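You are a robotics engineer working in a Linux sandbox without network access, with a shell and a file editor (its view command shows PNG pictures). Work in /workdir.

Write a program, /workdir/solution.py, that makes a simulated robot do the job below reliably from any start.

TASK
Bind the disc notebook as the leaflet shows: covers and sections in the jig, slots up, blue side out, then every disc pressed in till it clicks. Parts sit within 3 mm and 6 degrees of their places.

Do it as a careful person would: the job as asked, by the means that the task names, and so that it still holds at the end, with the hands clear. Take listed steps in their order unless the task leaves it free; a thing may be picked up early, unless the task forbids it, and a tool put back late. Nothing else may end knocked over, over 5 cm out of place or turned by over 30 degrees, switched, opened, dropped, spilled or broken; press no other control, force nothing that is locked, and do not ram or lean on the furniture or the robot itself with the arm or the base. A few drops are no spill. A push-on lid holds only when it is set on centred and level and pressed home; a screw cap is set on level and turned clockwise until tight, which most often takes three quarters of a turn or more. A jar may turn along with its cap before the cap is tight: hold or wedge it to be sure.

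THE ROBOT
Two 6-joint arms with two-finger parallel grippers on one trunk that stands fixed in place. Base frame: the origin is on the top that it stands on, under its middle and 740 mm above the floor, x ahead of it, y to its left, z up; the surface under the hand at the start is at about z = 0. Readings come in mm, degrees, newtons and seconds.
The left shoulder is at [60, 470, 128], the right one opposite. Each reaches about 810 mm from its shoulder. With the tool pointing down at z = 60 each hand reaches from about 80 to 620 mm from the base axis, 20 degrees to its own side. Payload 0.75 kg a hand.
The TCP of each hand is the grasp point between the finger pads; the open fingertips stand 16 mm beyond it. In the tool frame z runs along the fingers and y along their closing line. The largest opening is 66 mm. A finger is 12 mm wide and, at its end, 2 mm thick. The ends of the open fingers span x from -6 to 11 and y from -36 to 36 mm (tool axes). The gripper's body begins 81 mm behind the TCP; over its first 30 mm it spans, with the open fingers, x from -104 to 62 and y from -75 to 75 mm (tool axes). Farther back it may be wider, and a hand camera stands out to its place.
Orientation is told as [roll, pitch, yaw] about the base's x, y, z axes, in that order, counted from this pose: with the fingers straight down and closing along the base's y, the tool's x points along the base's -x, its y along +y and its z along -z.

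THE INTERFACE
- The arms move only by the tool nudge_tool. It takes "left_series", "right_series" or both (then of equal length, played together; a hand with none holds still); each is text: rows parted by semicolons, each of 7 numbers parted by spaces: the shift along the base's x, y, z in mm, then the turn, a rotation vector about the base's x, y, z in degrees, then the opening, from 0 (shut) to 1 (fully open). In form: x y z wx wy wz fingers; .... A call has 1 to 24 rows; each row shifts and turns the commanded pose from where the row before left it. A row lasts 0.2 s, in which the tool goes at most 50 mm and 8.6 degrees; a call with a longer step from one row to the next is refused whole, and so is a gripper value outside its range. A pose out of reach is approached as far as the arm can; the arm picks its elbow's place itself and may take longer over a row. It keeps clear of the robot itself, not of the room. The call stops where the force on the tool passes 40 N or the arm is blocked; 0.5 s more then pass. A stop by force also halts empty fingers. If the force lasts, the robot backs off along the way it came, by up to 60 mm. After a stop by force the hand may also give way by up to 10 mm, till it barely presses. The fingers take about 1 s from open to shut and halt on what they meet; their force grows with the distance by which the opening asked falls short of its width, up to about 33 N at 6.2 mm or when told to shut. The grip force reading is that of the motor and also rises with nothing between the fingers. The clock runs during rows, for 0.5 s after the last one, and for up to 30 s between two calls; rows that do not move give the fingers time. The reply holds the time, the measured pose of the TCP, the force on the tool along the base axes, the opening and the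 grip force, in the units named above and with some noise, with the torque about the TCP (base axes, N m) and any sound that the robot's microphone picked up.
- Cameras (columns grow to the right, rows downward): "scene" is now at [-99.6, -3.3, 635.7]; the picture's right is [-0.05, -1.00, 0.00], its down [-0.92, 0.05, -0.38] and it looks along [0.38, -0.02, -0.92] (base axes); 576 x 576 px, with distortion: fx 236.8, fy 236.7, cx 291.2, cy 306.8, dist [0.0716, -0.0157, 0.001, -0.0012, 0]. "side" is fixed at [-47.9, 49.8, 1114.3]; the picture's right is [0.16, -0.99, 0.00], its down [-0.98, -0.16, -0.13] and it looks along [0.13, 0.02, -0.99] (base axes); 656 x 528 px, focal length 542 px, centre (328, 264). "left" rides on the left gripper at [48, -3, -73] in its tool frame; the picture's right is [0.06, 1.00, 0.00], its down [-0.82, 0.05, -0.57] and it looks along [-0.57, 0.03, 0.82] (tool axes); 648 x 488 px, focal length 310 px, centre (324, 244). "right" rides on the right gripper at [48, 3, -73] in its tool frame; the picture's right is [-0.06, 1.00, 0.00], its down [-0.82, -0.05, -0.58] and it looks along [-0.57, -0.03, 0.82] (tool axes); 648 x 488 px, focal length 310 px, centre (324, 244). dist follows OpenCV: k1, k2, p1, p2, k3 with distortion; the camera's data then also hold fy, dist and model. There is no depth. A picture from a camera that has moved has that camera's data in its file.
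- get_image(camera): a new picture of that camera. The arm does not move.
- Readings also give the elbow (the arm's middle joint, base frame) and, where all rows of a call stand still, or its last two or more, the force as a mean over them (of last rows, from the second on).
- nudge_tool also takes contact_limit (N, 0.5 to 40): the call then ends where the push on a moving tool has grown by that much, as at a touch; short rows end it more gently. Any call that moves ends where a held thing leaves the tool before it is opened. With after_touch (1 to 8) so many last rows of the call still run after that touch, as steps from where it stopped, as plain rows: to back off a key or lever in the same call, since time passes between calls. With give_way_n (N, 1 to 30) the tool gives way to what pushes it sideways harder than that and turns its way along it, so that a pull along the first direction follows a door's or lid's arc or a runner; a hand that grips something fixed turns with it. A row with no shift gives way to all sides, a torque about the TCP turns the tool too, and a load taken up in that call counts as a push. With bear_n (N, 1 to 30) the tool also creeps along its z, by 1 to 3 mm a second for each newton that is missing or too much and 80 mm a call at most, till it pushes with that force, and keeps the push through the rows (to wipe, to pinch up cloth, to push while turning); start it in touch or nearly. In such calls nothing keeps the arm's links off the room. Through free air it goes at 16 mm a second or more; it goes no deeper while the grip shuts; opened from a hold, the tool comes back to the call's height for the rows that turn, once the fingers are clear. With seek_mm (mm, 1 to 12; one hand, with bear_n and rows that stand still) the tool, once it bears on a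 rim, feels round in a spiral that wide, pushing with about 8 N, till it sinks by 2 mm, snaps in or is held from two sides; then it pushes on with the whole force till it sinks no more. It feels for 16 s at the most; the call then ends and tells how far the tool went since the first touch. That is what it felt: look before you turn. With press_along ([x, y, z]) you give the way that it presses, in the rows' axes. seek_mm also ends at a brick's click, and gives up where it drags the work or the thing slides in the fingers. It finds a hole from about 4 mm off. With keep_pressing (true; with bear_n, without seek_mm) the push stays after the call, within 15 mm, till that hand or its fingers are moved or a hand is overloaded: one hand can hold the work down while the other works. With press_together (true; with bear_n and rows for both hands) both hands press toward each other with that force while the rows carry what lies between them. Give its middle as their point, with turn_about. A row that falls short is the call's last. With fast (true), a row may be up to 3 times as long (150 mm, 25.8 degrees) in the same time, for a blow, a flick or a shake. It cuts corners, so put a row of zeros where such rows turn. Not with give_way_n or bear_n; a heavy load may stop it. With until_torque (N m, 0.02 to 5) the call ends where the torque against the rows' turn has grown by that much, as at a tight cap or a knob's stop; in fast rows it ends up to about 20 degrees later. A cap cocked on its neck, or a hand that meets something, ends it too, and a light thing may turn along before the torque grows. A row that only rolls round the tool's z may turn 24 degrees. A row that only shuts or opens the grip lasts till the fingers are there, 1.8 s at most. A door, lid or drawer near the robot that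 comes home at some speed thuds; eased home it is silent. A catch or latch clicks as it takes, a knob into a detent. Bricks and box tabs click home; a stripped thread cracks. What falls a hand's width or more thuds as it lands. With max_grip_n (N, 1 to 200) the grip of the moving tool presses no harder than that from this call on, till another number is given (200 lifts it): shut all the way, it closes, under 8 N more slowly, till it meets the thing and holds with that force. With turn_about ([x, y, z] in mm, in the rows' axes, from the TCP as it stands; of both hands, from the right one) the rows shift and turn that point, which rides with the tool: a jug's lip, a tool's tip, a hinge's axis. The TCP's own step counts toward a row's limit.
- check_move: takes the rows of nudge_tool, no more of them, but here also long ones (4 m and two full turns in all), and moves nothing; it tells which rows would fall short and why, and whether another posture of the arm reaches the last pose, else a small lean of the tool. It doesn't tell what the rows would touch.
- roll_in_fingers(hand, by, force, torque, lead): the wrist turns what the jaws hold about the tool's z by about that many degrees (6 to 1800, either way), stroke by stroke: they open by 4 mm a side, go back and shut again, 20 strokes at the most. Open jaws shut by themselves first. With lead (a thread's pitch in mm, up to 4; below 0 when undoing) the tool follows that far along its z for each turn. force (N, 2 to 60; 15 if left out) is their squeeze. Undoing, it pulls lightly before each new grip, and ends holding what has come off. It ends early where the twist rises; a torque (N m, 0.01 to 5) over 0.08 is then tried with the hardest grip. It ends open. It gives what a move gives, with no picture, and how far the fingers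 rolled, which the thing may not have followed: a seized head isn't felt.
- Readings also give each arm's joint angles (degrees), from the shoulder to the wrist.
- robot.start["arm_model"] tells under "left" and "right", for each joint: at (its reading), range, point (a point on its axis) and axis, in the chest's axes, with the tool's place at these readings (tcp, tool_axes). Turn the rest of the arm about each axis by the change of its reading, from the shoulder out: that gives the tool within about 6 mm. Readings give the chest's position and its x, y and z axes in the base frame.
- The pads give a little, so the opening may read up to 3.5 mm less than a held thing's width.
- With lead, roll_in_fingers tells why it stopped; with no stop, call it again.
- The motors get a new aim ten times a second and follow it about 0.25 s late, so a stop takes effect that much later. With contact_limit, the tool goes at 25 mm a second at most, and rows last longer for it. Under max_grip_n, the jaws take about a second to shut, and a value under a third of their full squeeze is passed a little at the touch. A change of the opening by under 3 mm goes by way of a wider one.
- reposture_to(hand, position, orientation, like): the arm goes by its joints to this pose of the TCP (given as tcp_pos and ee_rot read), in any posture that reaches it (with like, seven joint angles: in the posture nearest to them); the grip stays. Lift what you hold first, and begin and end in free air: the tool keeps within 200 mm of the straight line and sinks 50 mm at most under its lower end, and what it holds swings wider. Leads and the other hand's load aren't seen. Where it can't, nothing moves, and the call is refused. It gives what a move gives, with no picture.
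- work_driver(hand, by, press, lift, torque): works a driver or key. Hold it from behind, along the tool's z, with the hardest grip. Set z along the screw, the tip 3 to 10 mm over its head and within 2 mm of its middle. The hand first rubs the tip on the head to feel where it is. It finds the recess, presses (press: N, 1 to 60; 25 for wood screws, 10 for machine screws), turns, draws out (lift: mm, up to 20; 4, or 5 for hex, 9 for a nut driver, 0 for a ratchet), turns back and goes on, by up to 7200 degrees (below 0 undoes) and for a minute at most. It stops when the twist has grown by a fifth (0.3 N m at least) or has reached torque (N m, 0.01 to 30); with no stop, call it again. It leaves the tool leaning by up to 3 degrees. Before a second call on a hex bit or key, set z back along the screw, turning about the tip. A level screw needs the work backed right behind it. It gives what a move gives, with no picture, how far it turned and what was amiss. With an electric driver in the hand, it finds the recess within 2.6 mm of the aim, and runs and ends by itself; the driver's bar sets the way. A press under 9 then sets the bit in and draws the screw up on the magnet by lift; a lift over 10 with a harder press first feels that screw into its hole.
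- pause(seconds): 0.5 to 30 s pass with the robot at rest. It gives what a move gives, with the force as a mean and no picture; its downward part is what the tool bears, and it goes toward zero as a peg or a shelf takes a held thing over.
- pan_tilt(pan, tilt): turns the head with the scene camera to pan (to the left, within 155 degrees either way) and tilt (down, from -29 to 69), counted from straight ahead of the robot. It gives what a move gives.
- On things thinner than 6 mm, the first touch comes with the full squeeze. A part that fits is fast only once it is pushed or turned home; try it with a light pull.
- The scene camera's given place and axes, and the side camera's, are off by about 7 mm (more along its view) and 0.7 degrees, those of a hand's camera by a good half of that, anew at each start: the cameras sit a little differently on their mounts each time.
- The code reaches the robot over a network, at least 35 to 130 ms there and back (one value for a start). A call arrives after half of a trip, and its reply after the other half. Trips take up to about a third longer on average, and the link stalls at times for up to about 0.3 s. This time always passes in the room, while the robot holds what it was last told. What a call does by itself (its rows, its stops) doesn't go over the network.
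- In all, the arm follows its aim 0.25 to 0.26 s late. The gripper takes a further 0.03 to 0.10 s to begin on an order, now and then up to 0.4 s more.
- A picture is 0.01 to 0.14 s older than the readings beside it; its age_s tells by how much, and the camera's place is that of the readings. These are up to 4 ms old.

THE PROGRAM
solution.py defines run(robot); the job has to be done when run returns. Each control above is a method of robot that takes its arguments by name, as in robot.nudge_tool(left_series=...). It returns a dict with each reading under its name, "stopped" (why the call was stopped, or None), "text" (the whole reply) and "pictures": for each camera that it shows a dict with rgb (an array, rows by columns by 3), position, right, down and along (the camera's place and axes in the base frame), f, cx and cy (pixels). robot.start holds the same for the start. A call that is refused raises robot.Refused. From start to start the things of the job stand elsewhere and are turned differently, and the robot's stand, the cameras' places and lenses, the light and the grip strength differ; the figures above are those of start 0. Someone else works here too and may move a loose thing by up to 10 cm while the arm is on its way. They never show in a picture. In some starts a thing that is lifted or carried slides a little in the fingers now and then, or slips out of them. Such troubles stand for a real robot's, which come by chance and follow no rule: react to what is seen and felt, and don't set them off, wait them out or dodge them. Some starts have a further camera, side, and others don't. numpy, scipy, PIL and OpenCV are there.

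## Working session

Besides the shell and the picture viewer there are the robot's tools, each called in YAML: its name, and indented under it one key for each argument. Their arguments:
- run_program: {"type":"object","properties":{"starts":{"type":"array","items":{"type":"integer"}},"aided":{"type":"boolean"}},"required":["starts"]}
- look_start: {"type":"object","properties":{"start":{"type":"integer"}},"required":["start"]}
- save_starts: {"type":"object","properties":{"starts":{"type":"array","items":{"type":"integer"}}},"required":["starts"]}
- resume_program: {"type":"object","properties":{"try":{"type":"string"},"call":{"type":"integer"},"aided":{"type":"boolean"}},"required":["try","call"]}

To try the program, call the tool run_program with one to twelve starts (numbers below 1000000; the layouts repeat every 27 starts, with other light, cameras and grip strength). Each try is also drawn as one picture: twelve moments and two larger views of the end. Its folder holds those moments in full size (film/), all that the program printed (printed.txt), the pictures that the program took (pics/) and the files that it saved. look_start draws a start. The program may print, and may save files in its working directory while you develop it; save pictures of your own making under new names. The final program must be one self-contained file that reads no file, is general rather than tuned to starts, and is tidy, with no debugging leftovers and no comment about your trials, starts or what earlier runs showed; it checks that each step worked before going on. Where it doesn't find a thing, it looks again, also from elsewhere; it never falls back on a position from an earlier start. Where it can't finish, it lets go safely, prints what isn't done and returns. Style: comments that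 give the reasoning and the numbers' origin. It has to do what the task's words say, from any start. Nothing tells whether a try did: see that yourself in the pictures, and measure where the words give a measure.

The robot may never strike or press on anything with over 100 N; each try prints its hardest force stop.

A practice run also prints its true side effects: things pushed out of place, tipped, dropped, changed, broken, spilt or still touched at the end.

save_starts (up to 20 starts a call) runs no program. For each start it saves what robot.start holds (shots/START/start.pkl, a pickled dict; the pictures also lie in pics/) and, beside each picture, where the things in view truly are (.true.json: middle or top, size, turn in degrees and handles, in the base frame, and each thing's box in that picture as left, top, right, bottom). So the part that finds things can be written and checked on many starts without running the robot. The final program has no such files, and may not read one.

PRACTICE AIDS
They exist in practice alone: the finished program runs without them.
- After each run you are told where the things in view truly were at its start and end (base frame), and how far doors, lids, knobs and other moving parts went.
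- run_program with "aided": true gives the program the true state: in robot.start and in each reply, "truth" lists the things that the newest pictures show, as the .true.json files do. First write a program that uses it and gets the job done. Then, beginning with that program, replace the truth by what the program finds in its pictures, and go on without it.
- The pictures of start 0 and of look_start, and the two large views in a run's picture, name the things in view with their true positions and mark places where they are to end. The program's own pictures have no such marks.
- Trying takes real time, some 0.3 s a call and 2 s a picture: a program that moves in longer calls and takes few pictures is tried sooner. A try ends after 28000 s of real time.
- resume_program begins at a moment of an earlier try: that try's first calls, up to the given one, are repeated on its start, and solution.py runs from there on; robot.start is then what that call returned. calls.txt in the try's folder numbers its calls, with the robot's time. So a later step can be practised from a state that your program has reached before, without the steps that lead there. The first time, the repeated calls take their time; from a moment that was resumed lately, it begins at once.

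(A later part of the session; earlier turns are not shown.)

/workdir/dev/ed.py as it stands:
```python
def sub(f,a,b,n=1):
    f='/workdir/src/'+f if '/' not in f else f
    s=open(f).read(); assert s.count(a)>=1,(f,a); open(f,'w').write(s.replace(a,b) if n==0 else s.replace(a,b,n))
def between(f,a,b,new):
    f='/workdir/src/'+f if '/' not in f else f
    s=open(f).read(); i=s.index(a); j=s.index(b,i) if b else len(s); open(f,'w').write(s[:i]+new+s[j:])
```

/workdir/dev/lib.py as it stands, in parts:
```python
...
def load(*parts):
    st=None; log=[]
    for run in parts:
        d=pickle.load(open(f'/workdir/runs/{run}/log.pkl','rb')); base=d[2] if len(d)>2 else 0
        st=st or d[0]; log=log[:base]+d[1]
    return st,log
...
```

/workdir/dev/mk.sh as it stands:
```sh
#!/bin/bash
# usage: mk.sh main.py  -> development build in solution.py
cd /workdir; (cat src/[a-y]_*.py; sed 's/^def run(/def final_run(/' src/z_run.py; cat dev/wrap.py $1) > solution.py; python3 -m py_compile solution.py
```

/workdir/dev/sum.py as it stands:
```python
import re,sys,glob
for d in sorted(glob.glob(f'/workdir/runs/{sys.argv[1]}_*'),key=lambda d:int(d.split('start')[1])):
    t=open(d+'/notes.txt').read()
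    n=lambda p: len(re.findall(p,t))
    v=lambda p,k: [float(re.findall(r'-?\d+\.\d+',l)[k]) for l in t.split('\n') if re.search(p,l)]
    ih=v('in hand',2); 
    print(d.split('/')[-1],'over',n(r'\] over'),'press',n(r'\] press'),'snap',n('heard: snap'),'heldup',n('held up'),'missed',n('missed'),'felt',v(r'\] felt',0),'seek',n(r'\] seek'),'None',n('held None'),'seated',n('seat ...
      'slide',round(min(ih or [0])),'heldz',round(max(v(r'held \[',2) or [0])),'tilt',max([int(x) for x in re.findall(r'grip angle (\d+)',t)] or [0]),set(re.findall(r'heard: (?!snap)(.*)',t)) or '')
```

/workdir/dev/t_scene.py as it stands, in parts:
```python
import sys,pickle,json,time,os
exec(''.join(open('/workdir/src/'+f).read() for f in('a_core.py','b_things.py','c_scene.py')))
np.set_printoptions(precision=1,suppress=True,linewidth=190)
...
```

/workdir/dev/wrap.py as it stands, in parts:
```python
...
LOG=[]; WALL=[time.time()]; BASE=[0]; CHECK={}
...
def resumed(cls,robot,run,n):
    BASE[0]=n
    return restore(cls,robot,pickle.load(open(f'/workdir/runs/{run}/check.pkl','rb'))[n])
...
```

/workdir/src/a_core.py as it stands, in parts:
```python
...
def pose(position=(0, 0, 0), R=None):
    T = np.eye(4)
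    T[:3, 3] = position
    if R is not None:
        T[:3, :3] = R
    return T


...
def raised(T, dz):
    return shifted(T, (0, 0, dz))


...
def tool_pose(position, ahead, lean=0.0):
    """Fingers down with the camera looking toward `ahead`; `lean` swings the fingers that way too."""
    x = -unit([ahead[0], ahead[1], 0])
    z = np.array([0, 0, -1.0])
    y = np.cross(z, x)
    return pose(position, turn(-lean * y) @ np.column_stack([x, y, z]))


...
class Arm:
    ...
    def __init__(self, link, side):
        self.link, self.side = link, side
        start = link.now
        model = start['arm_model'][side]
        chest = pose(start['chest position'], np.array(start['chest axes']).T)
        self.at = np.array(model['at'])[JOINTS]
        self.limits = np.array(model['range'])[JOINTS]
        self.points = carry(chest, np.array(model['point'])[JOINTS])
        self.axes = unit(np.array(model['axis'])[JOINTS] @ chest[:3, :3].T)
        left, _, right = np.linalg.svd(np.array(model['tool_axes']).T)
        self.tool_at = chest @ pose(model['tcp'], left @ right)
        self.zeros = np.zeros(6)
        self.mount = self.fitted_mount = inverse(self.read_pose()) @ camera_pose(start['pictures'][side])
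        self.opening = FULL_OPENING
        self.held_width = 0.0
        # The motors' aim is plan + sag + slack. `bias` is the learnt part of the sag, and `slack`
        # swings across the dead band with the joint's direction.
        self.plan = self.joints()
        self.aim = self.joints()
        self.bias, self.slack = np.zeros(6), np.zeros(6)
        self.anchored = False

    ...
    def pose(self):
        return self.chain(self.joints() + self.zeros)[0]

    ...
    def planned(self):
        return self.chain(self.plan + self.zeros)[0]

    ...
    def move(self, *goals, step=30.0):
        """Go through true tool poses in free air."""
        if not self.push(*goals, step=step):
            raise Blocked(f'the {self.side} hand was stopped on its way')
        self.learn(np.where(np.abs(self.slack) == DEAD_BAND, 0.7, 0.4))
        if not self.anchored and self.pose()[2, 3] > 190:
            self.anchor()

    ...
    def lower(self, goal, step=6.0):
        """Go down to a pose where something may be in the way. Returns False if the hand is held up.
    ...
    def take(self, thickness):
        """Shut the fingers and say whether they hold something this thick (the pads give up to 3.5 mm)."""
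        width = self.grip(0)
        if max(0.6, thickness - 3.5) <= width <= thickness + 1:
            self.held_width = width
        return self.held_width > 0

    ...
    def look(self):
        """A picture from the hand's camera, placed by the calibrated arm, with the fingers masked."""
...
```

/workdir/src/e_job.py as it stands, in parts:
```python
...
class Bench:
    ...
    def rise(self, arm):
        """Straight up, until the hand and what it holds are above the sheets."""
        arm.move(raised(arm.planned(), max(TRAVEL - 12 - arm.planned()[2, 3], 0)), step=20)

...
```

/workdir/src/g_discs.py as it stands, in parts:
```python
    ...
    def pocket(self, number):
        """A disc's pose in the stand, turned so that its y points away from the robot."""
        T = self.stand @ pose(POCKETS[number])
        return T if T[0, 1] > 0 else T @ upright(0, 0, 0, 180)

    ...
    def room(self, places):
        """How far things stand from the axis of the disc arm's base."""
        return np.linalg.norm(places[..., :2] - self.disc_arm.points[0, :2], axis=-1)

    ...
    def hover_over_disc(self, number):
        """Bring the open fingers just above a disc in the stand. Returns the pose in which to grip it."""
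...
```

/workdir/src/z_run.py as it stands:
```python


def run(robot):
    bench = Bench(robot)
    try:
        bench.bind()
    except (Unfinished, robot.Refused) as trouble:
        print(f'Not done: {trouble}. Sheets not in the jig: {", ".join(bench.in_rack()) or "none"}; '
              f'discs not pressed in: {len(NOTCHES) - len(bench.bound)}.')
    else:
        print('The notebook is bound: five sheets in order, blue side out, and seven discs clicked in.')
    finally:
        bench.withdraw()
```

run_program:
  starts: [1001,1002,1003,1004,1005,1006,1007,1008,1009,1010,1011,1012]
  aided: false

```text
start 1001: the program ran to its end; ended at 274 s after 149 calls; force stops 0; side effects: none; picture: runs/023_start1001/film.png
truly, at the start (base frame, mm): black back cover middle [101.0, 256.0, 62.0], turned -75.0 degrees; yellow leaf section middle [146.0, 268.0, 62.0], turned -75.0 degrees; white leaf section middle [233.0, 291.0, 62.0], turned -75.0 degrees; pink leaf section middle [59.0, 245.0, 62.0], turned -75.0 degrees; blue front cover middle [191.0, 280.0, 62.0], turned -75.0 degrees; binding disc middle [65.0, -226.0, 32.0], turned -96.0 degrees; binding disc middle [61.0, -265.0, 32.0], turned -96.0 degrees; binding disc middle [56.0, -305.0, 32.0], turned -96.0 degrees; binding disc middle [52.0, -345.0, 32.0], turned -96.0 degrees; binding disc middle [132.0, -253.0, 32.0], turned -96.0 degrees; binding disc middle [128.0, -293.0, 32.0], turned -96.0 degrees; binding disc middle [123.0, -333.0, 32.0], turned -96.0 degrees; disc notebook leaflet middle [422.0, 38.0, 133.0], turned -93.0 degrees; sheet rack middle [146.0, 268.0, 21.0], turned -75.0 degrees; left clip middle [489.0, -403.0, 64.0], turned to -0.0 degrees (shut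 0.0, open 100.0); disc stand middle [92.0, -289.0, 11.0], turned -96.0 degrees
truly, at the end (base frame, mm): black back cover middle [166.0, 0.0, 62.0], turned -90.0 degrees; yellow leaf section middle [162.0, 0.0, 62.0], turned -90.0 degrees; white leaf section middle [229.0, 304.0, 62.0], turned -75.0 degrees; pink leaf section middle [59.0, 245.0, 62.0], turned -75.0 degrees; blue front cover middle [191.0, 280.0, 62.0], turned -75.0 degrees; binding disc middle [65.0, -226.0, 32.0], turned -96.0 degrees; binding disc middle [61.0, -265.0, 32.0], turned -96.0 degrees; binding disc middle [56.0, -305.0, 32.0], turned -96.0 degrees; binding disc middle [52.0, -345.0, 32.0], turned -96.0 degrees; binding disc middle [132.0, -253.0, 32.0], turned -96.0 degrees; binding disc middle [128.0, -293.0, 32.0], turned -96.0 degrees; binding disc middle [123.0, -333.0, 32.0], turned -96.0 degrees; left clip middle [489.0, -403.0, 64.0], turned to -0.0 degrees (shut 0.0, open 100.0); box lid middle [510.0, -500.0, 78.0], turned -78.0 degrees; sheet rack middle [146.0, 268.0, 21.0], turned -75.0 degrees; disc stand middle [92.0, -289.0, 11.0], turned -96.0 degrees
truly, parts that move: left clip turns from 0 (shut) to 100 (open) degrees: -0 at the start, -0 to -0 on the way, -0 at the end
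[144] STOP stopped in row 1 (left hand): the held thing left the tool; the commanded pose is now the measured one
Not done: the left hand was stopped on its way. Sheets not in the jig: white, pink, blue; discs not pressed in: 7.

start 1002: the program ran to its end; ended at 901 s after 486 calls; force stops 0; side effects: none; picture: runs/023_start1002/film.png
truly, at the start (base frame, mm): black back cover middle [149.0, 211.0, 62.0], turned -67.0 degrees; yellow leaf section middle [191.0, 229.0, 62.0], turned -67.0 degrees; white leaf section middle [274.0, 264.0, 62.0], turned -67.0 degrees; pink leaf section middle [108.0, 194.0, 62.0], turned -67.0 degrees; blue front cover middle [234.0, 247.0, 62.0], turned -67.0 degrees; binding disc middle [45.0, -199.0, 32.0], turned -72.0 degrees; binding disc middle [57.0, -237.0, 32.0], turned -72.0 degrees; binding disc middle [70.0, -275.0, 32.0], turned -72.0 degrees; binding disc middle [82.0, -313.0, 32.0], turned -72.0 degrees; binding disc middle [118.0, -196.0, 32.0], turned -72.0 degrees; binding disc middle [130.0, -234.0, 32.0], turned -72.0 degrees; binding disc middle [143.0, -272.0, 32.0], turned -72.0 degrees; disc notebook leaflet middle [393.0, -125.0, 133.0], turned -97.0 degrees; sheet rack middle [191.0, 229.0, 21.0], turned -67.0 degrees; disc stand middle [96.0, -245.0, 11.0], turned -72.0 degrees; left clip middle [540.0, -453.0, 64.0], turned to -0.0 degrees (shut 0.0, open 100.0)
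truly, at the end (base frame, mm): black back cover middle [217.0, -49.0, 62.0], turned -90.0 degrees; yellow leaf section middle [211.0, -49.0, 62.0], turned -90.0 degrees; white leaf section middle [205.0, -49.0, 62.0], turned -90.0 degrees; pink leaf section middle [199.0, -49.0, 62.0], turned -90.0 degrees; blue front cover middle [194.0, -49.0, 62.0], turned -90.0 degrees; binding disc middle [205.0, 26.0, 120.0], turned -90.0 degrees; binding disc middle [205.0, -24.0, 120.0], turned -90.0 degrees; binding disc middle [205.0, -74.0, 120.0], turned -90.0 degrees; binding disc middle [205.0, -99.0, 120.0], turned -90.0 degrees; binding disc middle [205.0, -124.0, 120.0], turned -90.0 degrees; binding disc middle [205.0, 1.0, 120.0], turned -90.0 degrees; binding disc middle [205.0, -49.0, 120.0], turned -90.0 degrees; sheet rack middle [191.0, 229.0, 21.0], turned -67.0 degrees; left clip middle [540.0, -453.0, 64.0], turned to -0.0 degrees (shut 0.0, open 100.0); disc stand middle [96.0, -238.0, 11.0], turned -69.0 degrees; box lid middle [560.0, -550.0, 78.0], turned -78.0 degrees
truly, parts that move: left clip turns from 0 (shut) to 100 (open) degrees: -0 at the start, -0 to -0 on the way, -0 at the end
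The notebook is bound: five sheets in order, blue side out, and seven discs clicked in.

start 1003: the program ran to its end; ended at 793 s after 432 calls; force stops 0; side effects: none; picture: runs/023_start1003/film.png
truly, at the start (base frame, mm): black back cover middle [77.0, 164.0, 62.0], turned -58.0 degrees; yellow leaf section middle [116.0, 189.0, 62.0], turned -58.0 degrees; white leaf section middle [193.0, 236.0, 62.0], turned -58.0 degrees; pink leaf section middle [40.0, 141.0, 62.0], turned -58.0 degrees; blue front cover middle [156.0, 213.0, 62.0], turned -58.0 degrees; binding disc middle [134.0, -246.0, 32.0], turned -99.0 degrees; binding disc middle [128.0, -286.0, 32.0], turned -99.0 degrees; binding disc middle [122.0, -325.0, 32.0], turned -99.0 degrees; binding disc middle [116.0, -365.0, 32.0], turned -99.0 degrees; binding disc middle [201.0, -276.0, 32.0], turned -99.0 degrees; binding disc middle [195.0, -316.0, 32.0], turned -99.0 degrees; binding disc middle [189.0, -355.0, 32.0], turned -99.0 degrees; disc notebook leaflet middle [454.0, -97.0, 133.0], turned -84.0 degrees; disc stand middle [159.0, -310.0, 11.0], turned -99.0 degrees; sheet rack middle [116.0, 189.0, 21.0], turned -58.0 degrees; left clip middle [539.0, -453.0, 64.0], turned to -0.0 degrees (shut 0.0, open 100.0)
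truly, at the end (base frame, mm): black back cover middle [217.0, -50.0, 62.0], turned -90.0 degrees; yellow leaf section middle [210.0, -50.0, 62.0], turned -90.0 degrees; white leaf section middle [204.0, -50.0, 62.0], turned -90.0 degrees; pink leaf section middle [198.0, -50.0, 62.0], turned -90.0 degrees; blue front cover middle [194.0, -50.0, 62.0], turned -90.0 degrees; binding disc middle [204.0, 25.0, 120.0], turned -90.0 degrees; binding disc middle [204.0, -25.0, 120.0], turned -90.0 degrees; binding disc middle [204.0, -75.0, 120.0], turned -90.0 degrees; binding disc middle [204.0, -100.0, 120.0], turned -90.0 degrees; binding disc middle [204.0, -125.0, 120.0], turned -90.0 degrees; binding disc middle [204.0, 0.0, 120.0], turned -90.0 degrees; binding disc middle [204.0, -50.0, 120.0], turned -90.0 degrees; disc stand middle [175.0, -284.0, 11.0], turned -104.0 degrees; left clip middle [539.0, -453.0, 64.0], turned to -0.0 degrees (shut 0.0, open 100.0); box lid middle [560.0, -550.0, 78.0], turned -78.0 degrees; pen pot middle [560.0, 470.0, 49.0], turned -90.0 degrees
truly, parts that move: left clip turns from 0 (shut) to 100 (open) degrees: -0 at the start, -0 to -0 on the way, -0 at the end
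[1] REFUSED reposture_to it found no way there; nothing moved
The notebook is bound: five sheets in order, blue side out, and seven discs clicked in.

start 1004: the program ran to its end; ended at 843 s after 456 calls; force stops 0; side effects: none; picture: runs/023_start1004/film.png
truly, at the start (base frame, mm): black back cover middle [99.0, 255.0, 62.0], turned -77.0 degrees; yellow leaf section middle [144.0, 265.0, 62.0], turned -77.0 degrees; white leaf section middle [232.0, 285.0, 62.0], turned -77.0 degrees; pink leaf section middle [57.0, 246.0, 62.0], turned -77.0 degrees; blue front cover middle [190.0, 275.0, 62.0], turned -77.0 degrees; binding disc middle [-25.0, -210.0, 32.0], turned -58.0 degrees; binding disc middle [-4.0, -244.0, 32.0], turned -58.0 degrees; binding disc middle [17.0, -278.0, 32.0], turned -58.0 degrees; binding disc middle [38.0, -312.0, 32.0], turned -58.0 degrees; binding disc middle [44.0, -190.0, 32.0], turned -58.0 degrees; binding disc middle [66.0, -224.0, 32.0], turned -58.0 degrees; binding disc middle [87.0, -258.0, 32.0], turned -58.0 degrees; disc notebook leaflet middle [407.0, 18.0, 133.0], turned -91.0 degrees; sheet rack middle [144.0, 265.0, 21.0], turned -77.0 degrees; pen pot middle [510.0, 520.0, 49.0], turned -90.0 degrees; left clip middle [489.0, -403.0, 64.0], turned to -0.0 degrees (shut 0.0, open 100.0)
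truly, at the end (base frame, mm): black back cover middle [166.0, 0.0, 62.0], turned -90.0 degrees; yellow leaf section middle [162.0, 0.0, 62.0], turned -90.0 degrees; white leaf section middle [154.0, 0.0, 62.0], turned -90.0 degrees; pink leaf section middle [148.0, 0.0, 62.0], turned -90.0 degrees; blue front cover middle [144.0, 0.0, 62.0], turned -90.0 degrees; binding disc middle [154.0, 75.0, 120.0], turned -90.0 degrees; binding disc middle [154.0, 25.0, 120.0], turned -90.0 degrees; binding disc middle [154.0, -25.0, 120.0], turned -90.0 degrees; binding disc middle [154.0, -50.0, 120.0], turned -90.0 degrees; binding disc middle [154.0, -75.0, 120.0], turned -90.0 degrees; binding disc middle [154.0, 50.0, 120.0], turned -90.0 degrees; binding disc middle [154.0, 0.0, 120.0], turned -90.0 degrees; left clip middle [489.0, -403.0, 64.0], turned to -0.0 degrees (shut 0.0, open 100.0); box lid middle [510.0, -500.0, 78.0], turned -78.0 degrees; sheet rack middle [145.0, 265.0, 21.0], turned -77.0 degrees; pen pot middle [510.0, 520.0, 49.0], turned -90.0 degrees
truly, parts that move: left clip turns from 0 (shut) to 100 (open) degrees: -0 at the start, -0 to -0 on the way, -0 at the end
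The notebook is bound: five sheets in order, blue side out, and seven discs clicked in.

start 1005: the program ran to its end; ended at 803 s after 438 calls; force stops 0; side effects: none; picture: runs/023_start1005/film.png
truly, at the start (base frame, mm): black back cover middle [107.0, 220.0, 62.0], turned -91.0 degrees; yellow leaf section middle [154.0, 219.0, 62.0], turned -91.0 degrees; white leaf section middle [244.0, 218.0, 62.0], turned -91.0 degrees; pink leaf section middle [64.0, 221.0, 62.0], turned -91.0 degrees; blue front cover middle [200.0, 219.0, 62.0], turned -91.0 degrees; binding disc middle [187.0, -246.0, 32.0], turned -97.0 degrees; binding disc middle [181.0, -286.0, 32.0], turned -97.0 degrees; binding disc middle [176.0, -326.0, 32.0], turned -97.0 degrees; binding disc middle [171.0, -365.0, 32.0], turned -97.0 degrees; binding disc middle [253.0, -275.0, 32.0], turned -97.0 degrees; binding disc middle [248.0, -315.0, 32.0], turned -97.0 degrees; binding disc middle [243.0, -354.0, 32.0], turned -97.0 degrees; disc notebook leaflet middle [441.0, 47.0, 133.0], turned -95.0 degrees; disc stand middle [212.0, -310.0, 11.0], turned -97.0 degrees; sheet rack middle [154.0, 219.0, 21.0], turned -91.0 degrees; left clip middle [539.0, -453.0, 64.0], turned to -0.0 degrees (shut 0.0, open 100.0)
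truly, at the end (base frame, mm): black back cover middle [216.0, -50.0, 62.0], turned -90.0 degrees; yellow leaf section middle [212.0, -50.0, 62.0], turned -90.0 degrees; white leaf section middle [204.0, -50.0, 62.0], turned -90.0 degrees; pink leaf section middle [198.0, -50.0, 62.0], turned -90.0 degrees; blue front cover middle [194.0, -50.0, 62.0], turned -90.0 degrees; binding disc middle [204.0, 25.0, 120.0], turned -90.0 degrees; binding disc middle [204.0, -25.0, 120.0], turned -90.0 degrees; binding disc middle [204.0, -75.0, 120.0], turned -90.0 degrees; binding disc middle [204.0, -100.0, 120.0], turned -90.0 degrees; binding disc middle [204.0, -125.0, 120.0], turned -90.0 degrees; binding disc middle [204.0, 0.0, 120.0], turned -90.0 degrees; binding disc middle [204.0, -50.0, 120.0], turned -90.0 degrees; disc stand middle [219.0, -311.0, 11.0], turned -98.0 degrees; left clip middle [539.0, -453.0, 64.0], turned to -0.0 degrees (shut 0.0, open 100.0); sheet rack middle [154.0, 219.0, 21.0], turned -91.0 degrees; box lid middle [560.0, -550.0, 78.0], turned -78.0 degrees
truly, parts that move: left clip turns from 0 (shut) to 100 (open) degrees: -0 at the start, -0 to -0 on the way, -0 at the end
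The notebook is bound: five sheets in order, blue side out, and seven discs clicked in.

start 1006: the program ran to its end; ended at 785 s after 434 calls; force stops 0; side effects: none; picture: runs/023_start1006/film.png
truly, at the start (base frame, mm): black back cover middle [165.0, 210.0, 62.0], turned -92.0 degrees; yellow leaf section middle [211.0, 208.0, 62.0], turned -92.0 degrees; white leaf section middle [301.0, 205.0, 62.0], turned -92.0 degrees; pink leaf section middle [121.0, 211.0, 62.0], turned -92.0 degrees; blue front cover middle [258.0, 207.0, 62.0], turned -92.0 degrees; binding disc middle [24.0, -130.0, 32.0], turned -96.0 degrees; binding disc middle [20.0, -170.0, 32.0], turned -96.0 degrees; binding disc middle [16.0, -210.0, 32.0], turned -96.0 degrees; binding disc middle [12.0, -249.0, 32.0], turned -96.0 degrees; binding disc middle [92.0, -157.0, 32.0], turned -96.0 degrees; binding disc middle [87.0, -197.0, 32.0], turned -96.0 degrees; binding disc middle [83.0, -237.0, 32.0], turned -96.0 degrees; disc notebook leaflet middle [414.0, -153.0, 133.0], turned -99.0 degrees; sheet rack middle [211.0, 208.0, 21.0], turned -92.0 degrees; disc stand middle [52.0, -193.0, 11.0], turned -96.0 degrees; pen pot middle [560.0, 470.0, 49.0], turned -90.0 degrees
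truly, at the end (base frame, mm): black back cover middle [215.0, -50.0, 62.0], turned -90.0 degrees; yellow leaf section middle [211.0, -50.0, 62.0], turned -90.0 degrees; white leaf section middle [204.0, -50.0, 62.0], turned -90.0 degrees; pink leaf section middle [198.0, -50.0, 62.0], turned -90.0 degrees; blue front cover middle [194.0, -50.0, 62.0], turned -90.0 degrees; binding disc middle [204.0, -125.0, 120.0], turned -90.0 degrees; binding disc middle [204.0, 0.0, 120.0], turned -90.0 degrees; binding disc middle [204.0, -50.0, 120.0], turned -90.0 degrees; binding disc middle [204.0, -100.0, 120.0], turned -90.0 degrees; binding disc middle [205.0, 25.0, 120.0], turned -90.0 degrees; binding disc middle [204.0, -25.0, 120.0], turned -90.0 degrees; binding disc middle [204.0, -75.0, 120.0], turned -90.0 degrees; left clip middle [539.0, -453.0, 64.0], turned to -0.0 degrees (shut 0.0, open 100.0); sheet rack middle [211.0, 208.0, 21.0], turned -92.0 degrees; box lid middle [560.0, -550.0, 78.0], turned -78.0 degrees; pen pot middle [560.0, 470.0, 49.0], turned -90.0 degrees
truly, parts that move: left clip turns from 0 (shut) to 100 (open) degrees: -0 at the start, -0 to -0 on the way, -0 at the end
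The notebook is bound: five sheets in order, blue side out, and seven discs clicked in.

start 1007: the program ran to its end; ended at 762 s after 421 calls; force stops 0; side effects: none; picture: runs/023_start1007/film.png
truly, at the start (base frame, mm): black back cover middle [95.0, 271.0, 62.0], turned -88.0 degrees; yellow leaf section middle [141.0, 273.0, 62.0], turned -88.0 degrees; white leaf section middle [231.0, 276.0, 62.0], turned -88.0 degrees; pink leaf section middle [51.0, 269.0, 62.0], turned -88.0 degrees; blue front cover middle [187.0, 275.0, 62.0], turned -88.0 degrees; binding disc middle [22.0, -194.0, 32.0], turned -118.0 degrees; binding disc middle [3.0, -229.0, 32.0], turned -118.0 degrees; binding disc middle [-16.0, -264.0, 32.0], turned -118.0 degrees; binding disc middle [-35.0, -299.0, 32.0], turned -118.0 degrees; binding disc middle [74.0, -244.0, 32.0], turned -118.0 degrees; binding disc middle [55.0, -280.0, 32.0], turned -118.0 degrees; binding disc middle [36.0, -315.0, 32.0], turned -118.0 degrees; box lid middle [510.0, -500.0, 78.0], turned -78.0 degrees; left clip middle [489.0, -403.0, 64.0], turned to -0.0 degrees (shut 0.0, open 100.0); clip box middle [510.0, -500.0, 38.0], turned -78.0 degrees; right clip middle [531.0, -597.0, 64.0], turned to -0.0 degrees (shut 0.0, open 100.0)
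truly, at the end (base frame, mm): black back cover middle [165.0, 1.0, 62.0], turned -90.0 degrees; yellow leaf section middle [161.0, 1.0, 62.0], turned -90.0 degrees; white leaf section middle [154.0, 0.0, 62.0], turned -90.0 degrees; pink leaf section middle [148.0, 0.0, 62.0], turned -90.0 degrees; blue front cover middle [144.0, 0.0, 62.0], turned -90.0 degrees; binding disc middle [154.0, -75.0, 120.0], turned -90.0 degrees; binding disc middle [154.0, 75.0, 120.0], turned -90.0 degrees; binding disc middle [154.0, 25.0, 120.0], turned -90.0 degrees; binding disc middle [154.0, 0.0, 120.0], turned -90.0 degrees; binding disc middle [154.0, 50.0, 120.0], turned -90.0 degrees; binding disc middle [154.0, -25.0, 120.0], turned -90.0 degrees; binding disc middle [154.0, -50.0, 120.0], turned -90.0 degrees; left clip middle [489.0, -403.0, 64.0], turned to -0.0 degrees (shut 0.0, open 100.0); box lid middle [510.0, -500.0, 78.0], turned -78.0 degrees; sheet rack middle [141.0, 273.0, 21.0], turned -88.0 degrees; pen pot middle [510.0, 520.0, 49.0], turned -90.0 degrees
truly, parts that move: left clip turns from 0 (shut) to 100 (open) degrees: -0 at the start, -0 to -0 on the way, -0 at the end; right clip turns from 0 (shut) to 100 (open) degrees: -0 at the start, -0 to -0 on the way, -0 at the end
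The notebook is bound: five sheets in order, blue side out, and seven discs clicked in.

start 1008: the program ran to its end; ended at 837 s after 461 calls; force stops 0; side effects: none; picture: runs/023_start1008/film.png
truly, at the start (base frame, mm): black back cover middle [62.0, 260.0, 62.0], turned -95.0 degrees; yellow leaf section middle [108.0, 256.0, 62.0], turned -95.0 degrees; white leaf section middle [198.0, 249.0, 62.0], turned -95.0 degrees; pink leaf section middle [18.0, 264.0, 62.0], turned -95.0 degrees; blue front cover middle [154.0, 253.0, 62.0], turned -95.0 degrees; binding disc middle [158.0, -226.0, 32.0], turned -124.0 degrees; binding disc middle [136.0, -259.0, 32.0], turned -124.0 degrees; binding disc middle [113.0, -293.0, 32.0], turned -124.0 degrees; binding disc middle [91.0, -326.0, 32.0], turned -124.0 degrees; binding disc middle [205.0, -282.0, 32.0], turned -124.0 degrees; binding disc middle [183.0, -315.0, 32.0], turned -124.0 degrees; binding disc middle [161.0, -348.0, 32.0], turned -124.0 degrees; disc notebook leaflet middle [390.0, 74.0, 133.0], turned -79.0 degrees; disc stand middle [153.0, -295.0, 11.0], turned -124.0 degrees; sheet rack middle [108.0, 256.0, 21.0], turned -95.0 degrees; left clip middle [540.0, -403.0, 64.0], turned to -0.0 degrees (shut 0.0, open 100.0)
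truly, at the end (base frame, mm): black back cover middle [217.0, 0.0, 62.0], turned -90.0 degrees; yellow leaf section middle [210.0, 0.0, 62.0], turned -90.0 degrees; white leaf section middle [204.0, 0.0, 62.0], turned -90.0 degrees; pink leaf section middle [198.0, 0.0, 62.0], turned -90.0 degrees; blue front cover middle [194.0, 0.0, 62.0], turned -90.0 degrees; binding disc middle [204.0, -75.0, 120.0], turned -90.0 degrees; binding disc middle [204.0, 50.0, 120.0], turned -91.0 degrees; binding disc middle [204.0, 0.0, 120.0], turned -90.0 degrees; binding disc middle [204.0, -50.0, 120.0], turned -90.0 degrees; binding disc middle [204.0, 75.0, 120.0], turned -90.0 degrees; binding disc middle [204.0, 25.0, 120.0], turned -90.0 degrees; binding disc middle [204.0, -25.0, 120.0], turned -90.0 degrees; disc stand middle [158.0, -277.0, 11.0], turned -121.0 degrees; left clip middle [540.0, -403.0, 64.0], turned to -0.0 degrees (shut 0.0, open 100.0); sheet rack middle [107.0, 257.0, 21.0], turned -95.0 degrees; box lid middle [560.0, -500.0, 78.0], turned -78.0 degrees
truly, parts that move: left clip turns from 0 (shut) to 100 (open) degrees: -0 at the start, -0 to -0 on the way, -0 at the end
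The notebook is bound: five sheets in order, blue side out, and seven discs clicked in.

start 1009: the program ran to its end; ended at 758 s after 424 calls; force stops 0; side effects: none; picture: runs/023_start1009/film.png
truly, at the start (base frame, mm): black back cover middle [122.0, 258.0, 62.0], turned -89.0 degrees; yellow leaf section middle [168.0, 258.0, 62.0], turned -89.0 degrees; white leaf section middle [258.0, 259.0, 62.0], turned -89.0 degrees; pink leaf section middle [78.0, 257.0, 62.0], turned -89.0 degrees; blue front cover middle [215.0, 259.0, 62.0], turned -89.0 degrees; binding disc middle [178.0, -183.0, 32.0], turned -108.0 degrees; binding disc middle [166.0, -221.0, 32.0], turned -108.0 degrees; binding disc middle [153.0, -259.0, 32.0], turned -108.0 degrees; binding disc middle [141.0, -297.0, 32.0], turned -108.0 degrees; binding disc middle [238.0, -224.0, 32.0], turned -108.0 degrees; binding disc middle [226.0, -262.0, 32.0], turned -108.0 degrees; binding disc middle [213.0, -300.0, 32.0], turned -108.0 degrees; disc notebook leaflet middle [476.0, 7.0, 133.0], turned -77.0 degrees; disc stand middle [192.0, -251.0, 11.0], turned -108.0 degrees; sheet rack middle [168.0, 258.0, 21.0], turned -89.0 degrees; left clip middle [539.0, -403.0, 64.0], turned to -0.0 degrees (shut 0.0, open 100.0)
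truly, at the end (base frame, mm): black back cover middle [216.0, 0.0, 62.0], turned -90.0 degrees; yellow leaf section middle [211.0, 0.0, 62.0], turned -90.0 degrees; white leaf section middle [205.0, 0.0, 62.0], turned -90.0 degrees; pink leaf section middle [198.0, 0.0, 62.0], turned -90.0 degrees; blue front cover middle [194.0, 0.0, 62.0], turned -90.0 degrees; binding disc middle [204.0, -75.0, 120.0], turned -90.0 degrees; binding disc middle [205.0, 50.0, 120.0], turned -90.0 degrees; binding disc middle [205.0, 0.0, 120.0], turned -90.0 degrees; binding disc middle [205.0, -50.0, 120.0], turned -90.0 degrees; binding disc middle [205.0, 75.0, 120.0], turned -90.0 degrees; binding disc middle [205.0, 25.0, 120.0], turned -90.0 degrees; binding disc middle [205.0, -25.0, 120.0], turned -90.0 degrees; disc stand middle [190.0, -257.0, 11.0], turned -108.0 degrees; sheet rack middle [168.0, 258.0, 21.0], turned -89.0 degrees; left clip middle [539.0, -403.0, 64.0], turned to -0.0 degrees (shut 0.0, open 100.0); box lid middle [560.0, -500.0, 78.0], turned -78.0 degrees
truly, parts that move: left clip turns from 0 (shut) to 100 (open) degrees: -0 at the start, -0 to -0 on the way, -0 at the end
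The notebook is bound: five sheets in order, blue side out, and seven discs clicked in.

start 1010: the program ran to its end; ended at 784 s after 432 calls; force stops 0; side effects: none; picture: runs/023_start1010/film.png
truly, at the start (base frame, mm): black back cover middle [44.0, 215.0, 62.0], turned -72.0 degrees; yellow leaf section middle [88.0, 229.0, 62.0], turned -72.0 degrees; white leaf section middle [173.0, 258.0, 62.0], turned -72.0 degrees; pink leaf section middle [2.0, 201.0, 62.0], turned -72.0 degrees; blue front cover middle [132.0, 244.0, 62.0], turned -72.0 degrees; binding disc middle [82.0, -238.0, 32.0], turned -66.0 degrees; binding disc middle [98.0, -275.0, 32.0], turned -66.0 degrees; binding disc middle [114.0, -311.0, 32.0], turned -66.0 degrees; binding disc middle [130.0, -348.0, 32.0], turned -66.0 degrees; binding disc middle [154.0, -228.0, 32.0], turned -66.0 degrees; binding disc middle [170.0, -265.0, 32.0], turned -66.0 degrees; binding disc middle [186.0, -302.0, 32.0], turned -66.0 degrees; disc notebook leaflet middle [391.0, -36.0, 133.0], turned -82.0 degrees; disc stand middle [137.0, -280.0, 11.0], turned -66.0 degrees; left clip middle [490.0, -403.0, 64.0], turned to -0.0 degrees (shut 0.0, open 100.0); sheet rack middle [88.0, 229.0, 21.0], turned -72.0 degrees
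truly, at the end (base frame, mm): black back cover middle [167.0, 0.0, 62.0], turned -90.0 degrees; yellow leaf section middle [160.0, 1.0, 62.0], turned -90.0 degrees; white leaf section middle [154.0, 0.0, 62.0], turned -90.0 degrees; pink leaf section middle [148.0, 0.0, 62.0], turned -90.0 degrees; blue front cover middle [144.0, 0.0, 62.0], turned -90.0 degrees; binding disc middle [154.0, 50.0, 120.0], turned -90.0 degrees; binding disc middle [154.0, 0.0, 120.0], turned -90.0 degrees; binding disc middle [154.0, -25.0, 120.0], turned -90.0 degrees; binding disc middle [154.0, -50.0, 120.0], turned -90.0 degrees; binding disc middle [154.0, -75.0, 120.0], turned -90.0 degrees; binding disc middle [154.0, 75.0, 120.0], turned -90.0 degrees; binding disc middle [154.0, 25.0, 120.0], turned -90.0 degrees; left clip middle [490.0, -403.0, 64.0], turned to -0.0 degrees (shut 0.0, open 100.0); box lid middle [510.0, -500.0, 78.0], turned -78.0 degrees; pen pot middle [510.0, 520.0, 49.0], turned -90.0 degrees; disc stand middle [151.0, -252.0, 11.0], turned -66.0 degrees
truly, parts that move: left clip turns from 0 (shut) to 100 (open) degrees: -0 at the start, -0 to -0 on the way, -0 at the end
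The notebook is bound: five sheets in order, blue side out, and seven discs clicked in.

start 1011: the program ran to its end; ended at 796 s after 443 calls; force stops 0; side effects: none; picture: runs/023_start1011/film.png
truly, at the start (base frame, mm): black back cover middle [149.0, -234.0, 62.0], turned 97.0 degrees; yellow leaf section middle [103.0, -239.0, 62.0], turned 97.0 degrees; white leaf section middle [13.0, -250.0, 62.0], turned 97.0 degrees; pink leaf section middle [192.0, -229.0, 62.0], turned 97.0 degrees; blue front cover middle [57.0, -245.0, 62.0], turned 97.0 degrees; binding disc middle [161.0, 242.0, 32.0], turned 89.0 degrees; binding disc middle [161.0, 282.0, 32.0], turned 89.0 degrees; binding disc middle [162.0, 322.0, 32.0], turned 89.0 degrees; binding disc middle [162.0, 362.0, 32.0], turned 89.0 degrees; binding disc middle [91.0, 263.0, 32.0], turned 89.0 degrees; binding disc middle [91.0, 303.0, 32.0], turned 89.0 degrees; binding disc middle [92.0, 343.0, 32.0], turned 89.0 degrees; disc stand middle [127.0, 302.0, 11.0], turned 89.0 degrees; sheet rack middle [103.0, -239.0, 21.0], turned 97.0 degrees
truly, at the end (base frame, mm): black back cover middle [84.0, 49.0, 62.0], turned 90.0 degrees; yellow leaf section middle [88.0, 49.0, 62.0], turned 90.0 degrees; white leaf section middle [94.0, 49.0, 62.0], turned 90.0 degrees; pink leaf section middle [101.0, 49.0, 62.0], turned 90.0 degrees; blue front cover middle [105.0, 49.0, 62.0], turned 90.0 degrees; binding disc middle [94.0, 124.0, 120.0], turned 90.0 degrees; binding disc middle [94.0, -26.0, 120.0], turned 90.0 degrees; binding disc middle [94.0, 24.0, 120.0], turned 90.0 degrees; binding disc middle [94.0, 74.0, 120.0], turned 90.0 degrees; binding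 disc middle [94.0, -1.0, 120.0], turned 90.0 degrees; binding disc middle [94.0, 49.0, 120.0], turned 90.0 degrees; binding disc middle [94.0, 99.0, 120.0], turned 90.0 degrees; disc stand middle [146.0, 287.0, 11.0], turned 88.0 degrees; sheet rack middle [102.0, -240.0, 21.0], turned 97.0 degrees
truly, parts that move: left clip turns from 0 (shut) to 100 (open) degrees: -0 at the start, -0 to -0 on the way, -0 at the end
The notebook is bound: five sheets in order, blue side out, and seven discs clicked in.

start 1012: the program ran to its end; ended at 904 s after 479 calls; force stops 0; side effects: none; picture: runs/023_start1012/film.png
truly, at the start (base frame, mm): black back cover middle [94.0, 230.0, 62.0], turned -79.0 degrees; yellow leaf section middle [139.0, 238.0, 62.0], turned -79.0 degrees; white leaf section middle [228.0, 255.0, 62.0], turned -79.0 degrees; pink leaf section middle [51.0, 222.0, 62.0], turned -79.0 degrees; blue front cover middle [185.0, 247.0, 62.0], turned -79.0 degrees; binding disc middle [37.0, -128.0, 32.0], turned -97.0 degrees; binding disc middle [32.0, -168.0, 32.0], turned -97.0 degrees; binding disc middle [27.0, -207.0, 32.0], turned -97.0 degrees; binding disc middle [23.0, -247.0, 32.0], turned -97.0 degrees; binding disc middle [104.0, -156.0, 32.0], turned -97.0 degrees; binding disc middle [99.0, -196.0, 32.0], turned -97.0 degrees; binding disc middle [94.0, -236.0, 32.0], turned -97.0 degrees; disc notebook leaflet middle [449.0, 36.0, 133.0], turned -71.0 degrees; sheet rack middle [139.0, 238.0, 21.0], turned -79.0 degrees; pen pot middle [560.0, 470.0, 49.0], turned -90.0 degrees; disc stand middle [63.0, -191.0, 11.0], turned -97.0 degrees
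truly, at the end (base frame, mm): black back cover middle [217.0, -50.0, 62.0], turned -90.0 degrees; yellow leaf section middle [210.0, -50.0, 62.0], turned -90.0 degrees; white leaf section middle [204.0, -50.0, 62.0], turned -90.0 degrees; pink leaf section middle [198.0, -50.0, 62.0], turned -90.0 degrees; blue front cover middle [194.0, -50.0, 62.0], turned -90.0 degrees; binding disc middle [204.0, -125.0, 120.0], turned -90.0 degrees; binding disc middle [204.0, 0.0, 120.0], turned -90.0 degrees; binding disc middle [204.0, -50.0, 120.0], turned -90.0 degrees; binding disc middle [204.0, -100.0, 120.0], turned -90.0 degrees; binding disc middle [204.0, 25.0, 120.0], turned -90.0 degrees; binding disc middle [204.0, -25.0, 120.0], turned -90.0 degrees; binding disc middle [204.0, -75.0, 120.0], turned -90.0 degrees; left clip middle [540.0, -453.0, 64.0], turned to -0.0 degrees (shut 0.0, open 100.0); sheet rack middle [140.0, 239.0, 21.0], turned -79.0 degrees; box lid middle [560.0, -550.0, 78.0], turned -78.0 degrees; pen pot middle [560.0, 470.0, 49.0], turned -90.0 degrees
truly, parts that move: left clip turns from 0 (shut) to 100 (open) degrees: -0 at the start, -0 to -0 on the way, -0 at the end
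The notebook is bound: five sheets in order, blue side out, and seven discs clicked in.
```

```bash
cd /workdir; python3 dev/sum.py 023; tail -22 runs/023_start1001/notes.txt; python3 - <<'E'
exec(open('/workdir/dev/lib.py').read())
st,log=load('023_start1001')
for i in range(134,149):
    n,k,r=log[i]
    if 'left_tcp_pos' in r:
        rows=np.array([[float(v) for v in row.split()] for row in k['left_series'].split(';')]) if 'left_series' in k else np.zeros((0,7))
        print(i+1,n,r['time_s'],r['left_tcp_pos'],r['left_opening'],r['left_contact_force'],len(rows),rows[:,:3].sum(0),rows[-1:,6],r['stopped'],r.get('heard'))
    else: print(i+1,n,k)
E
python3 - <<'E'
exec(open('/workdir/dev/lib.py').read())
st,log=load('023_start1003'); print(log[0]); print({k:v for k,v in st.items() if k.startswith('left')})
E
```

```text
023_start1001 over 0 press 0 snap 0 heldup 0 missed 0 felt [] seek 0 None 0 seated 2 pack 0 STOP 1 REF 0 reach 0 slide -1 heldz 0 tilt 0 
023_start1002 over 10 press 13 snap 7 heldup 0 missed 0 felt [] seek 0 None 0 seated 5 pack 11 STOP 0 REF 0 reach 0 slide -3 heldz 17 tilt 0 
023_start1003 over 7 press 7 snap 7 heldup 0 missed 0 felt [] seek 0 None 0 seated 6 pack 8 STOP 0 REF 1 reach 0 slide -2 heldz 17 tilt 7 
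023_start1004 over 7 press 8 snap 7 heldup 0 missed 0 felt [] seek 0 None 0 seated 5 pack 9 STOP 0 REF 0 reach 0 slide -1 heldz 17 tilt 7 
023_start1005 over 7 press 7 snap 7 heldup 0 missed 0 felt [] seek 0 None 0 seated 5 pack 8 STOP 0 REF 0 reach 0 slide -3 heldz 16 tilt 7 
023_start1006 over 7 press 7 snap 7 heldup 0 missed 0 felt [] seek 0 None 0 seated 5 pack 8 STOP 0 REF 0 reach 0 slide -2 heldz 16 tilt 0 
023_start1007 over 7 press 8 snap 7 heldup 0 missed 0 felt [] seek 0 None 0 seated 5 pack 8 STOP 0 REF 0 reach 0 slide 0 heldz 19 tilt 7 
023_start1008 over 7 press 8 snap 7 heldup 0 missed 0 felt [110.67] seek 0 None 0 seated 6 pack 8 STOP 0 REF 0 reach 0 slide -3 heldz 18 tilt 0 
023_start1009 over 7 press 7 snap 7 heldup 0 missed 0 felt [] seek 0 None 0 seated 5 pack 8 STOP 0 REF 0 reach 0 slide 0 heldz 19 tilt 0 
023_start1010 over 7 press 7 snap 7 heldup 0 missed 0 felt [] seek 0 None 0 seated 5 pack 8 STOP 0 REF 0 reach 0 slide -1 heldz 18 tilt 0 
023_start1011 over 7 press 7 snap 7 heldup 0 missed 0 felt [] seek 0 None 0 seated 5 pack 8 STOP 0 REF 0 reach 0 slide -2 heldz 14 tilt 0 
023_start1012 over 7 press 7 snap 7 heldup 0 missed 0 felt [110.41, 110.34] seek 0 None 0 seated 7 pack 8 STOP 0 REF 0 reach 0 slide 0 heldz 16 tilt 0 
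[66] taken [ 1.01  0.66 -1.51  0.41 -0.41 -0.24] 1.3
[69] in hand [ 0.86  0.03 -0.36 -0.74  0.07  0.09] 0.76
[74] in hand [ 0.02 -1.86  0.21 -0.88 -0.18  0.68] 0.75
[81] lowered [ 0.74  1.07 -0.89  0.13 -0.11  0.04] [-0.8, -0.1, 4.3] 13.09
[84] seated -4.07 110.05 0.86 True
[84] CHECKPOINT black wall 218 sim 146.7
[88] rack [144.86 268.59 110.98] 104.49 0.73
[88] yellow [ 0.27  0.15  0.07  0.21 -0.00 -0.04] 0.88 1.0
[92] last look [-0.71 -0.18  0.92 -0.50  1.64  0.02] 0.99 0.95
[96] taken [-1.05 -1.03 -1.14 -0.05  0.18 -0.50] 5.1
[99] in hand [ 3.42  0.62 -1.22 -0.34 -0.09  2.50] 0.87
[107] in hand [-5.06  1.01  0.34 -0.02 -0.29  0.05] 0.71
[115] lowered [ 0.41 -0.71  1.34  0.03 -0.29  0.04] [0.1, -1.4, 1.8] 38.46
[126] pinch 7.4 [-0.82  0.28 -2.08  0.07  0.09 -0.26]
[129] seated -1.54 111.08 0.8 True
[129] CHECKPOINT yellow wall 304 sim 236.3
[133] rack [144.46 268.65 110.56] 104.44 0.61
[133] white [ 0.06  0.09 -0.05  0.02 -0.04 -0.05] 0.88 0.95
[138] last look [-0.66 -0.17  0.82 -0.34  1.61  0.11] 0.96 0.83
[142] taken [-1.07 -0.97 -0.52  0.06  0.38 -0.17] 5.1
[143] slipped
[144] STOP stopped in row 1 (left hand): the held thing left the tool; the commanded pose is now the measured one
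135 nudge_tool 247.7 [232.6, 292.0, 144.7] 36.0 [0.2, 0.9, 3.7] 10 [  2.56  -0.21 -35.66] [0.55] None None
136 nudge_tool 250.1 [230.7, 291.7, 147.0] 36.0 [1.2, 1.0, 2.0] 9 [-1.21  0.54  2.13] [0.55] None None
137 nudge_tool 252.5 [231.8, 291.9, 146.8] 36.0 [0.7, -0.1, 3.6] 9 [ 0.42  0.49 -0.11] [0.55] None None
138 get_image {'camera': 'left'}
139 nudge_tool 254.1 [231.1, 292.1, 134.5] 36.0 [0.7, 0.6, 3.9] 4 [  0.27  -0.07 -13.11] [0.55] None None
140 nudge_tool 255.5 [231.5, 292.0, 121.0] 36.0 [0.7, 0.1, 3.4] 4 [  0.27  -0.05 -13.13] [0.55] None None
141 nudge_tool 256.9 [232.0, 291.1, 108.1] 36.0 [-0.2, -0.2, 4.1] 4 [  0.27  -0.04 -13.15] [0.55] None None
142 nudge_tool 258.5 [231.2, 291.4, 107.1] 5.1 [-0.2, 0.0, 1.5] 3 [0.00 0.00 0.00] [0.00] None None
143 nudge_tool 261.3 [228.6, 294.1, 233.0] 0.0 [0.3, 0.9, -3.7] 11 [ -2.08   2.12 133.98] [0.00] None None
144 nudge_tool 262.1 [228.1, 294.4, 233.0] 0.0 [-1.2, 0.6, -1.7] 3 [0.00 0.00 0.00] [0.00] stopped in row 1 (left hand): the held thing left the tool; the commanded pose is now the measured one None
145 nudge_tool 263.5 [227.9, 293.9, 233.3] 9.9 [-0.5, -0.9, 0.2] 3 [0.00 0.00 0.00] [0.15] None None
146 nudge_tool 267.5 [258.9, 437.3, 273.8] 9.9 [-3.4, 0.3, -3.5] 17 [ 32.08 145.87  41.12] [0.15] None None
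147 reposture_to 268.3 [257.0, 437.8, 274.2] 9.9 [-3.8, 0.4, -4.9] 0 [0.00 0.00 0.00] [] None None
148 nudge_tool 270.9 [257.2, 437.7, 274.6] 9.9 [-2.7, 1.1, -4.7] 0 [0.00 0.00 0.00] [] None None
149 nudge_tool 274.1 [257.2, 437.8, 275.1] 9.9 [-1.8, 0.3, -3.3] 0 [0.00 0.00 0.00] [] None None
('reposture_to', {'hand': 'left', 'position': [288.4, 5.2, 240.3], 'orientation': [1.2, 0.6, -0.4], 'like': [63.8, 46.7, 0.0, 14.7, 0.0, 119.9, 63.4]}, {'refused': 'it found no way there; nothing moved'})
{'left_tcp_pos': [288.4, 5.2, 234.3], 'left_ee_rot': [1.2, 0.6, -0.4], 'left_contact_force': [0.3, -2.1, 0.7], 'left_ft_torque': [0.08, 0.03, -0.01], 'left_opening': 66.1, 'left_grip_force': 0.1, 'left_joint angles': [63.8, 46.7, 0.0, 14.7, 0.0, 119.9, 63.4], 'left_elbow': [174.0, 237.0, 290.0]}
```

```bash
cd /workdir; cat > /tmp/e.py <<'E'
exec(open('/workdir/dev/ed.py').read())
sub('a_core.py',"            self.held_width = 0.0\n            raise Slipped","            # The robot may tell of the loss only in the next call and stop that, so it is one that stands still.\n            self.grip(12)\n            raise Slipped")
E
python3 /tmp/e.py; grep -n CHECKPOINT runs/023_start1005/notes.txt runs/023_start1009/notes.txt| cut -c1-100 | grep -v disc
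cat > dev/m3.py <<'E'
def main(robot):
    b=resumed(Bench,robot,RUN,N); arm=b.disc_arm
    arm.move(raised(arm.planned(),70))
    for h in (25,45,70,95,120,135,60):
        order = sorted(b.pockets, key=lambda number: -b.room(b.pocket(number)[:3, 3]))
        number=order[0]
        grip=b.hover_over_disc(number)
        arm.lower(grip,step=8); arm.take(5); b.pockets.remove(number)
        out=grip@pose((0,0,-14))
        arm.move(out,raised(out,h-14),step=20)
        arm.grip(6.5); arm.grip(12)
        b.rise(arm); arm.opening=66
        arm.move(b.stand@tool_pose((0,0,220),(0,1) if b.stand[0,1]>0 else (0,-1)))
        arm.look()
        print('h',h,'pocket',b.pocket(number)[:3,3],[x[2].get('heard') for x in LOG[-8:] if x[2].get('heard')])
        for t in LOG[-1][2]['truth']:
            if 'binding' in t['name']: print('   ',t['centre'],t['yaw'],t['tilt'],t['foot_top_z'],end=';')
        print()
E

```

```text
runs/023_start1005/notes.txt:20:[47] CHECKPOINT calibrated wall 135 sim 82.7
runs/023_start1005/notes.txt:33:[82] CHECKPOINT black wall 204 sim 141.9
runs/023_start1005/notes.txt:43:[121] CHECKPOINT yellow wall 273 sim 215.8
runs/023_start1005/notes.txt:53:[164] CHECKPOINT white wall 362 sim 299.7
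runs/023_start1005/notes.txt:63:[210] CHECKPOINT pink wall 442 sim 390.6
runs/023_start1005/notes.txt:73:[246] CHECKPOINT blue wall 502 sim 458.3
runs/023_start1005/notes.txt:75:[250] CHECKPOINT centred wall 508 sim 466.7
runs/023_start1009/notes.txt:20:[48] CHECKPOINT calibrated wall 92 sim 68.9
runs/023_start1009/notes.txt:33:[85] CHECKPOINT black wall 174 sim 131.2
runs/023_start1009/notes.txt:43:[126] CHECKPOINT yellow wall 247 sim 209.4
runs/023_start1009/notes.txt:53:[163] CHECKPOINT white wall 317 sim 278.8
runs/023_start1009/notes.txt:63:[206] CHECKPOINT pink wall 405 sim 363.1
runs/023_start1009/notes.txt:73:[246] CHECKPOINT blue wall 473 sim 438.5
runs/023_start1009/notes.txt:75:[250] CHECKPOINT centred wall 479 sim 446.8
```

```bash
cd /workdir; sed -i "s/RUN,N/'023_start1005',47/; /raised(arm.planned(),70)/d" dev/m3.py; dev/mk.sh dev/m3.py
```

```text
(no output)
```

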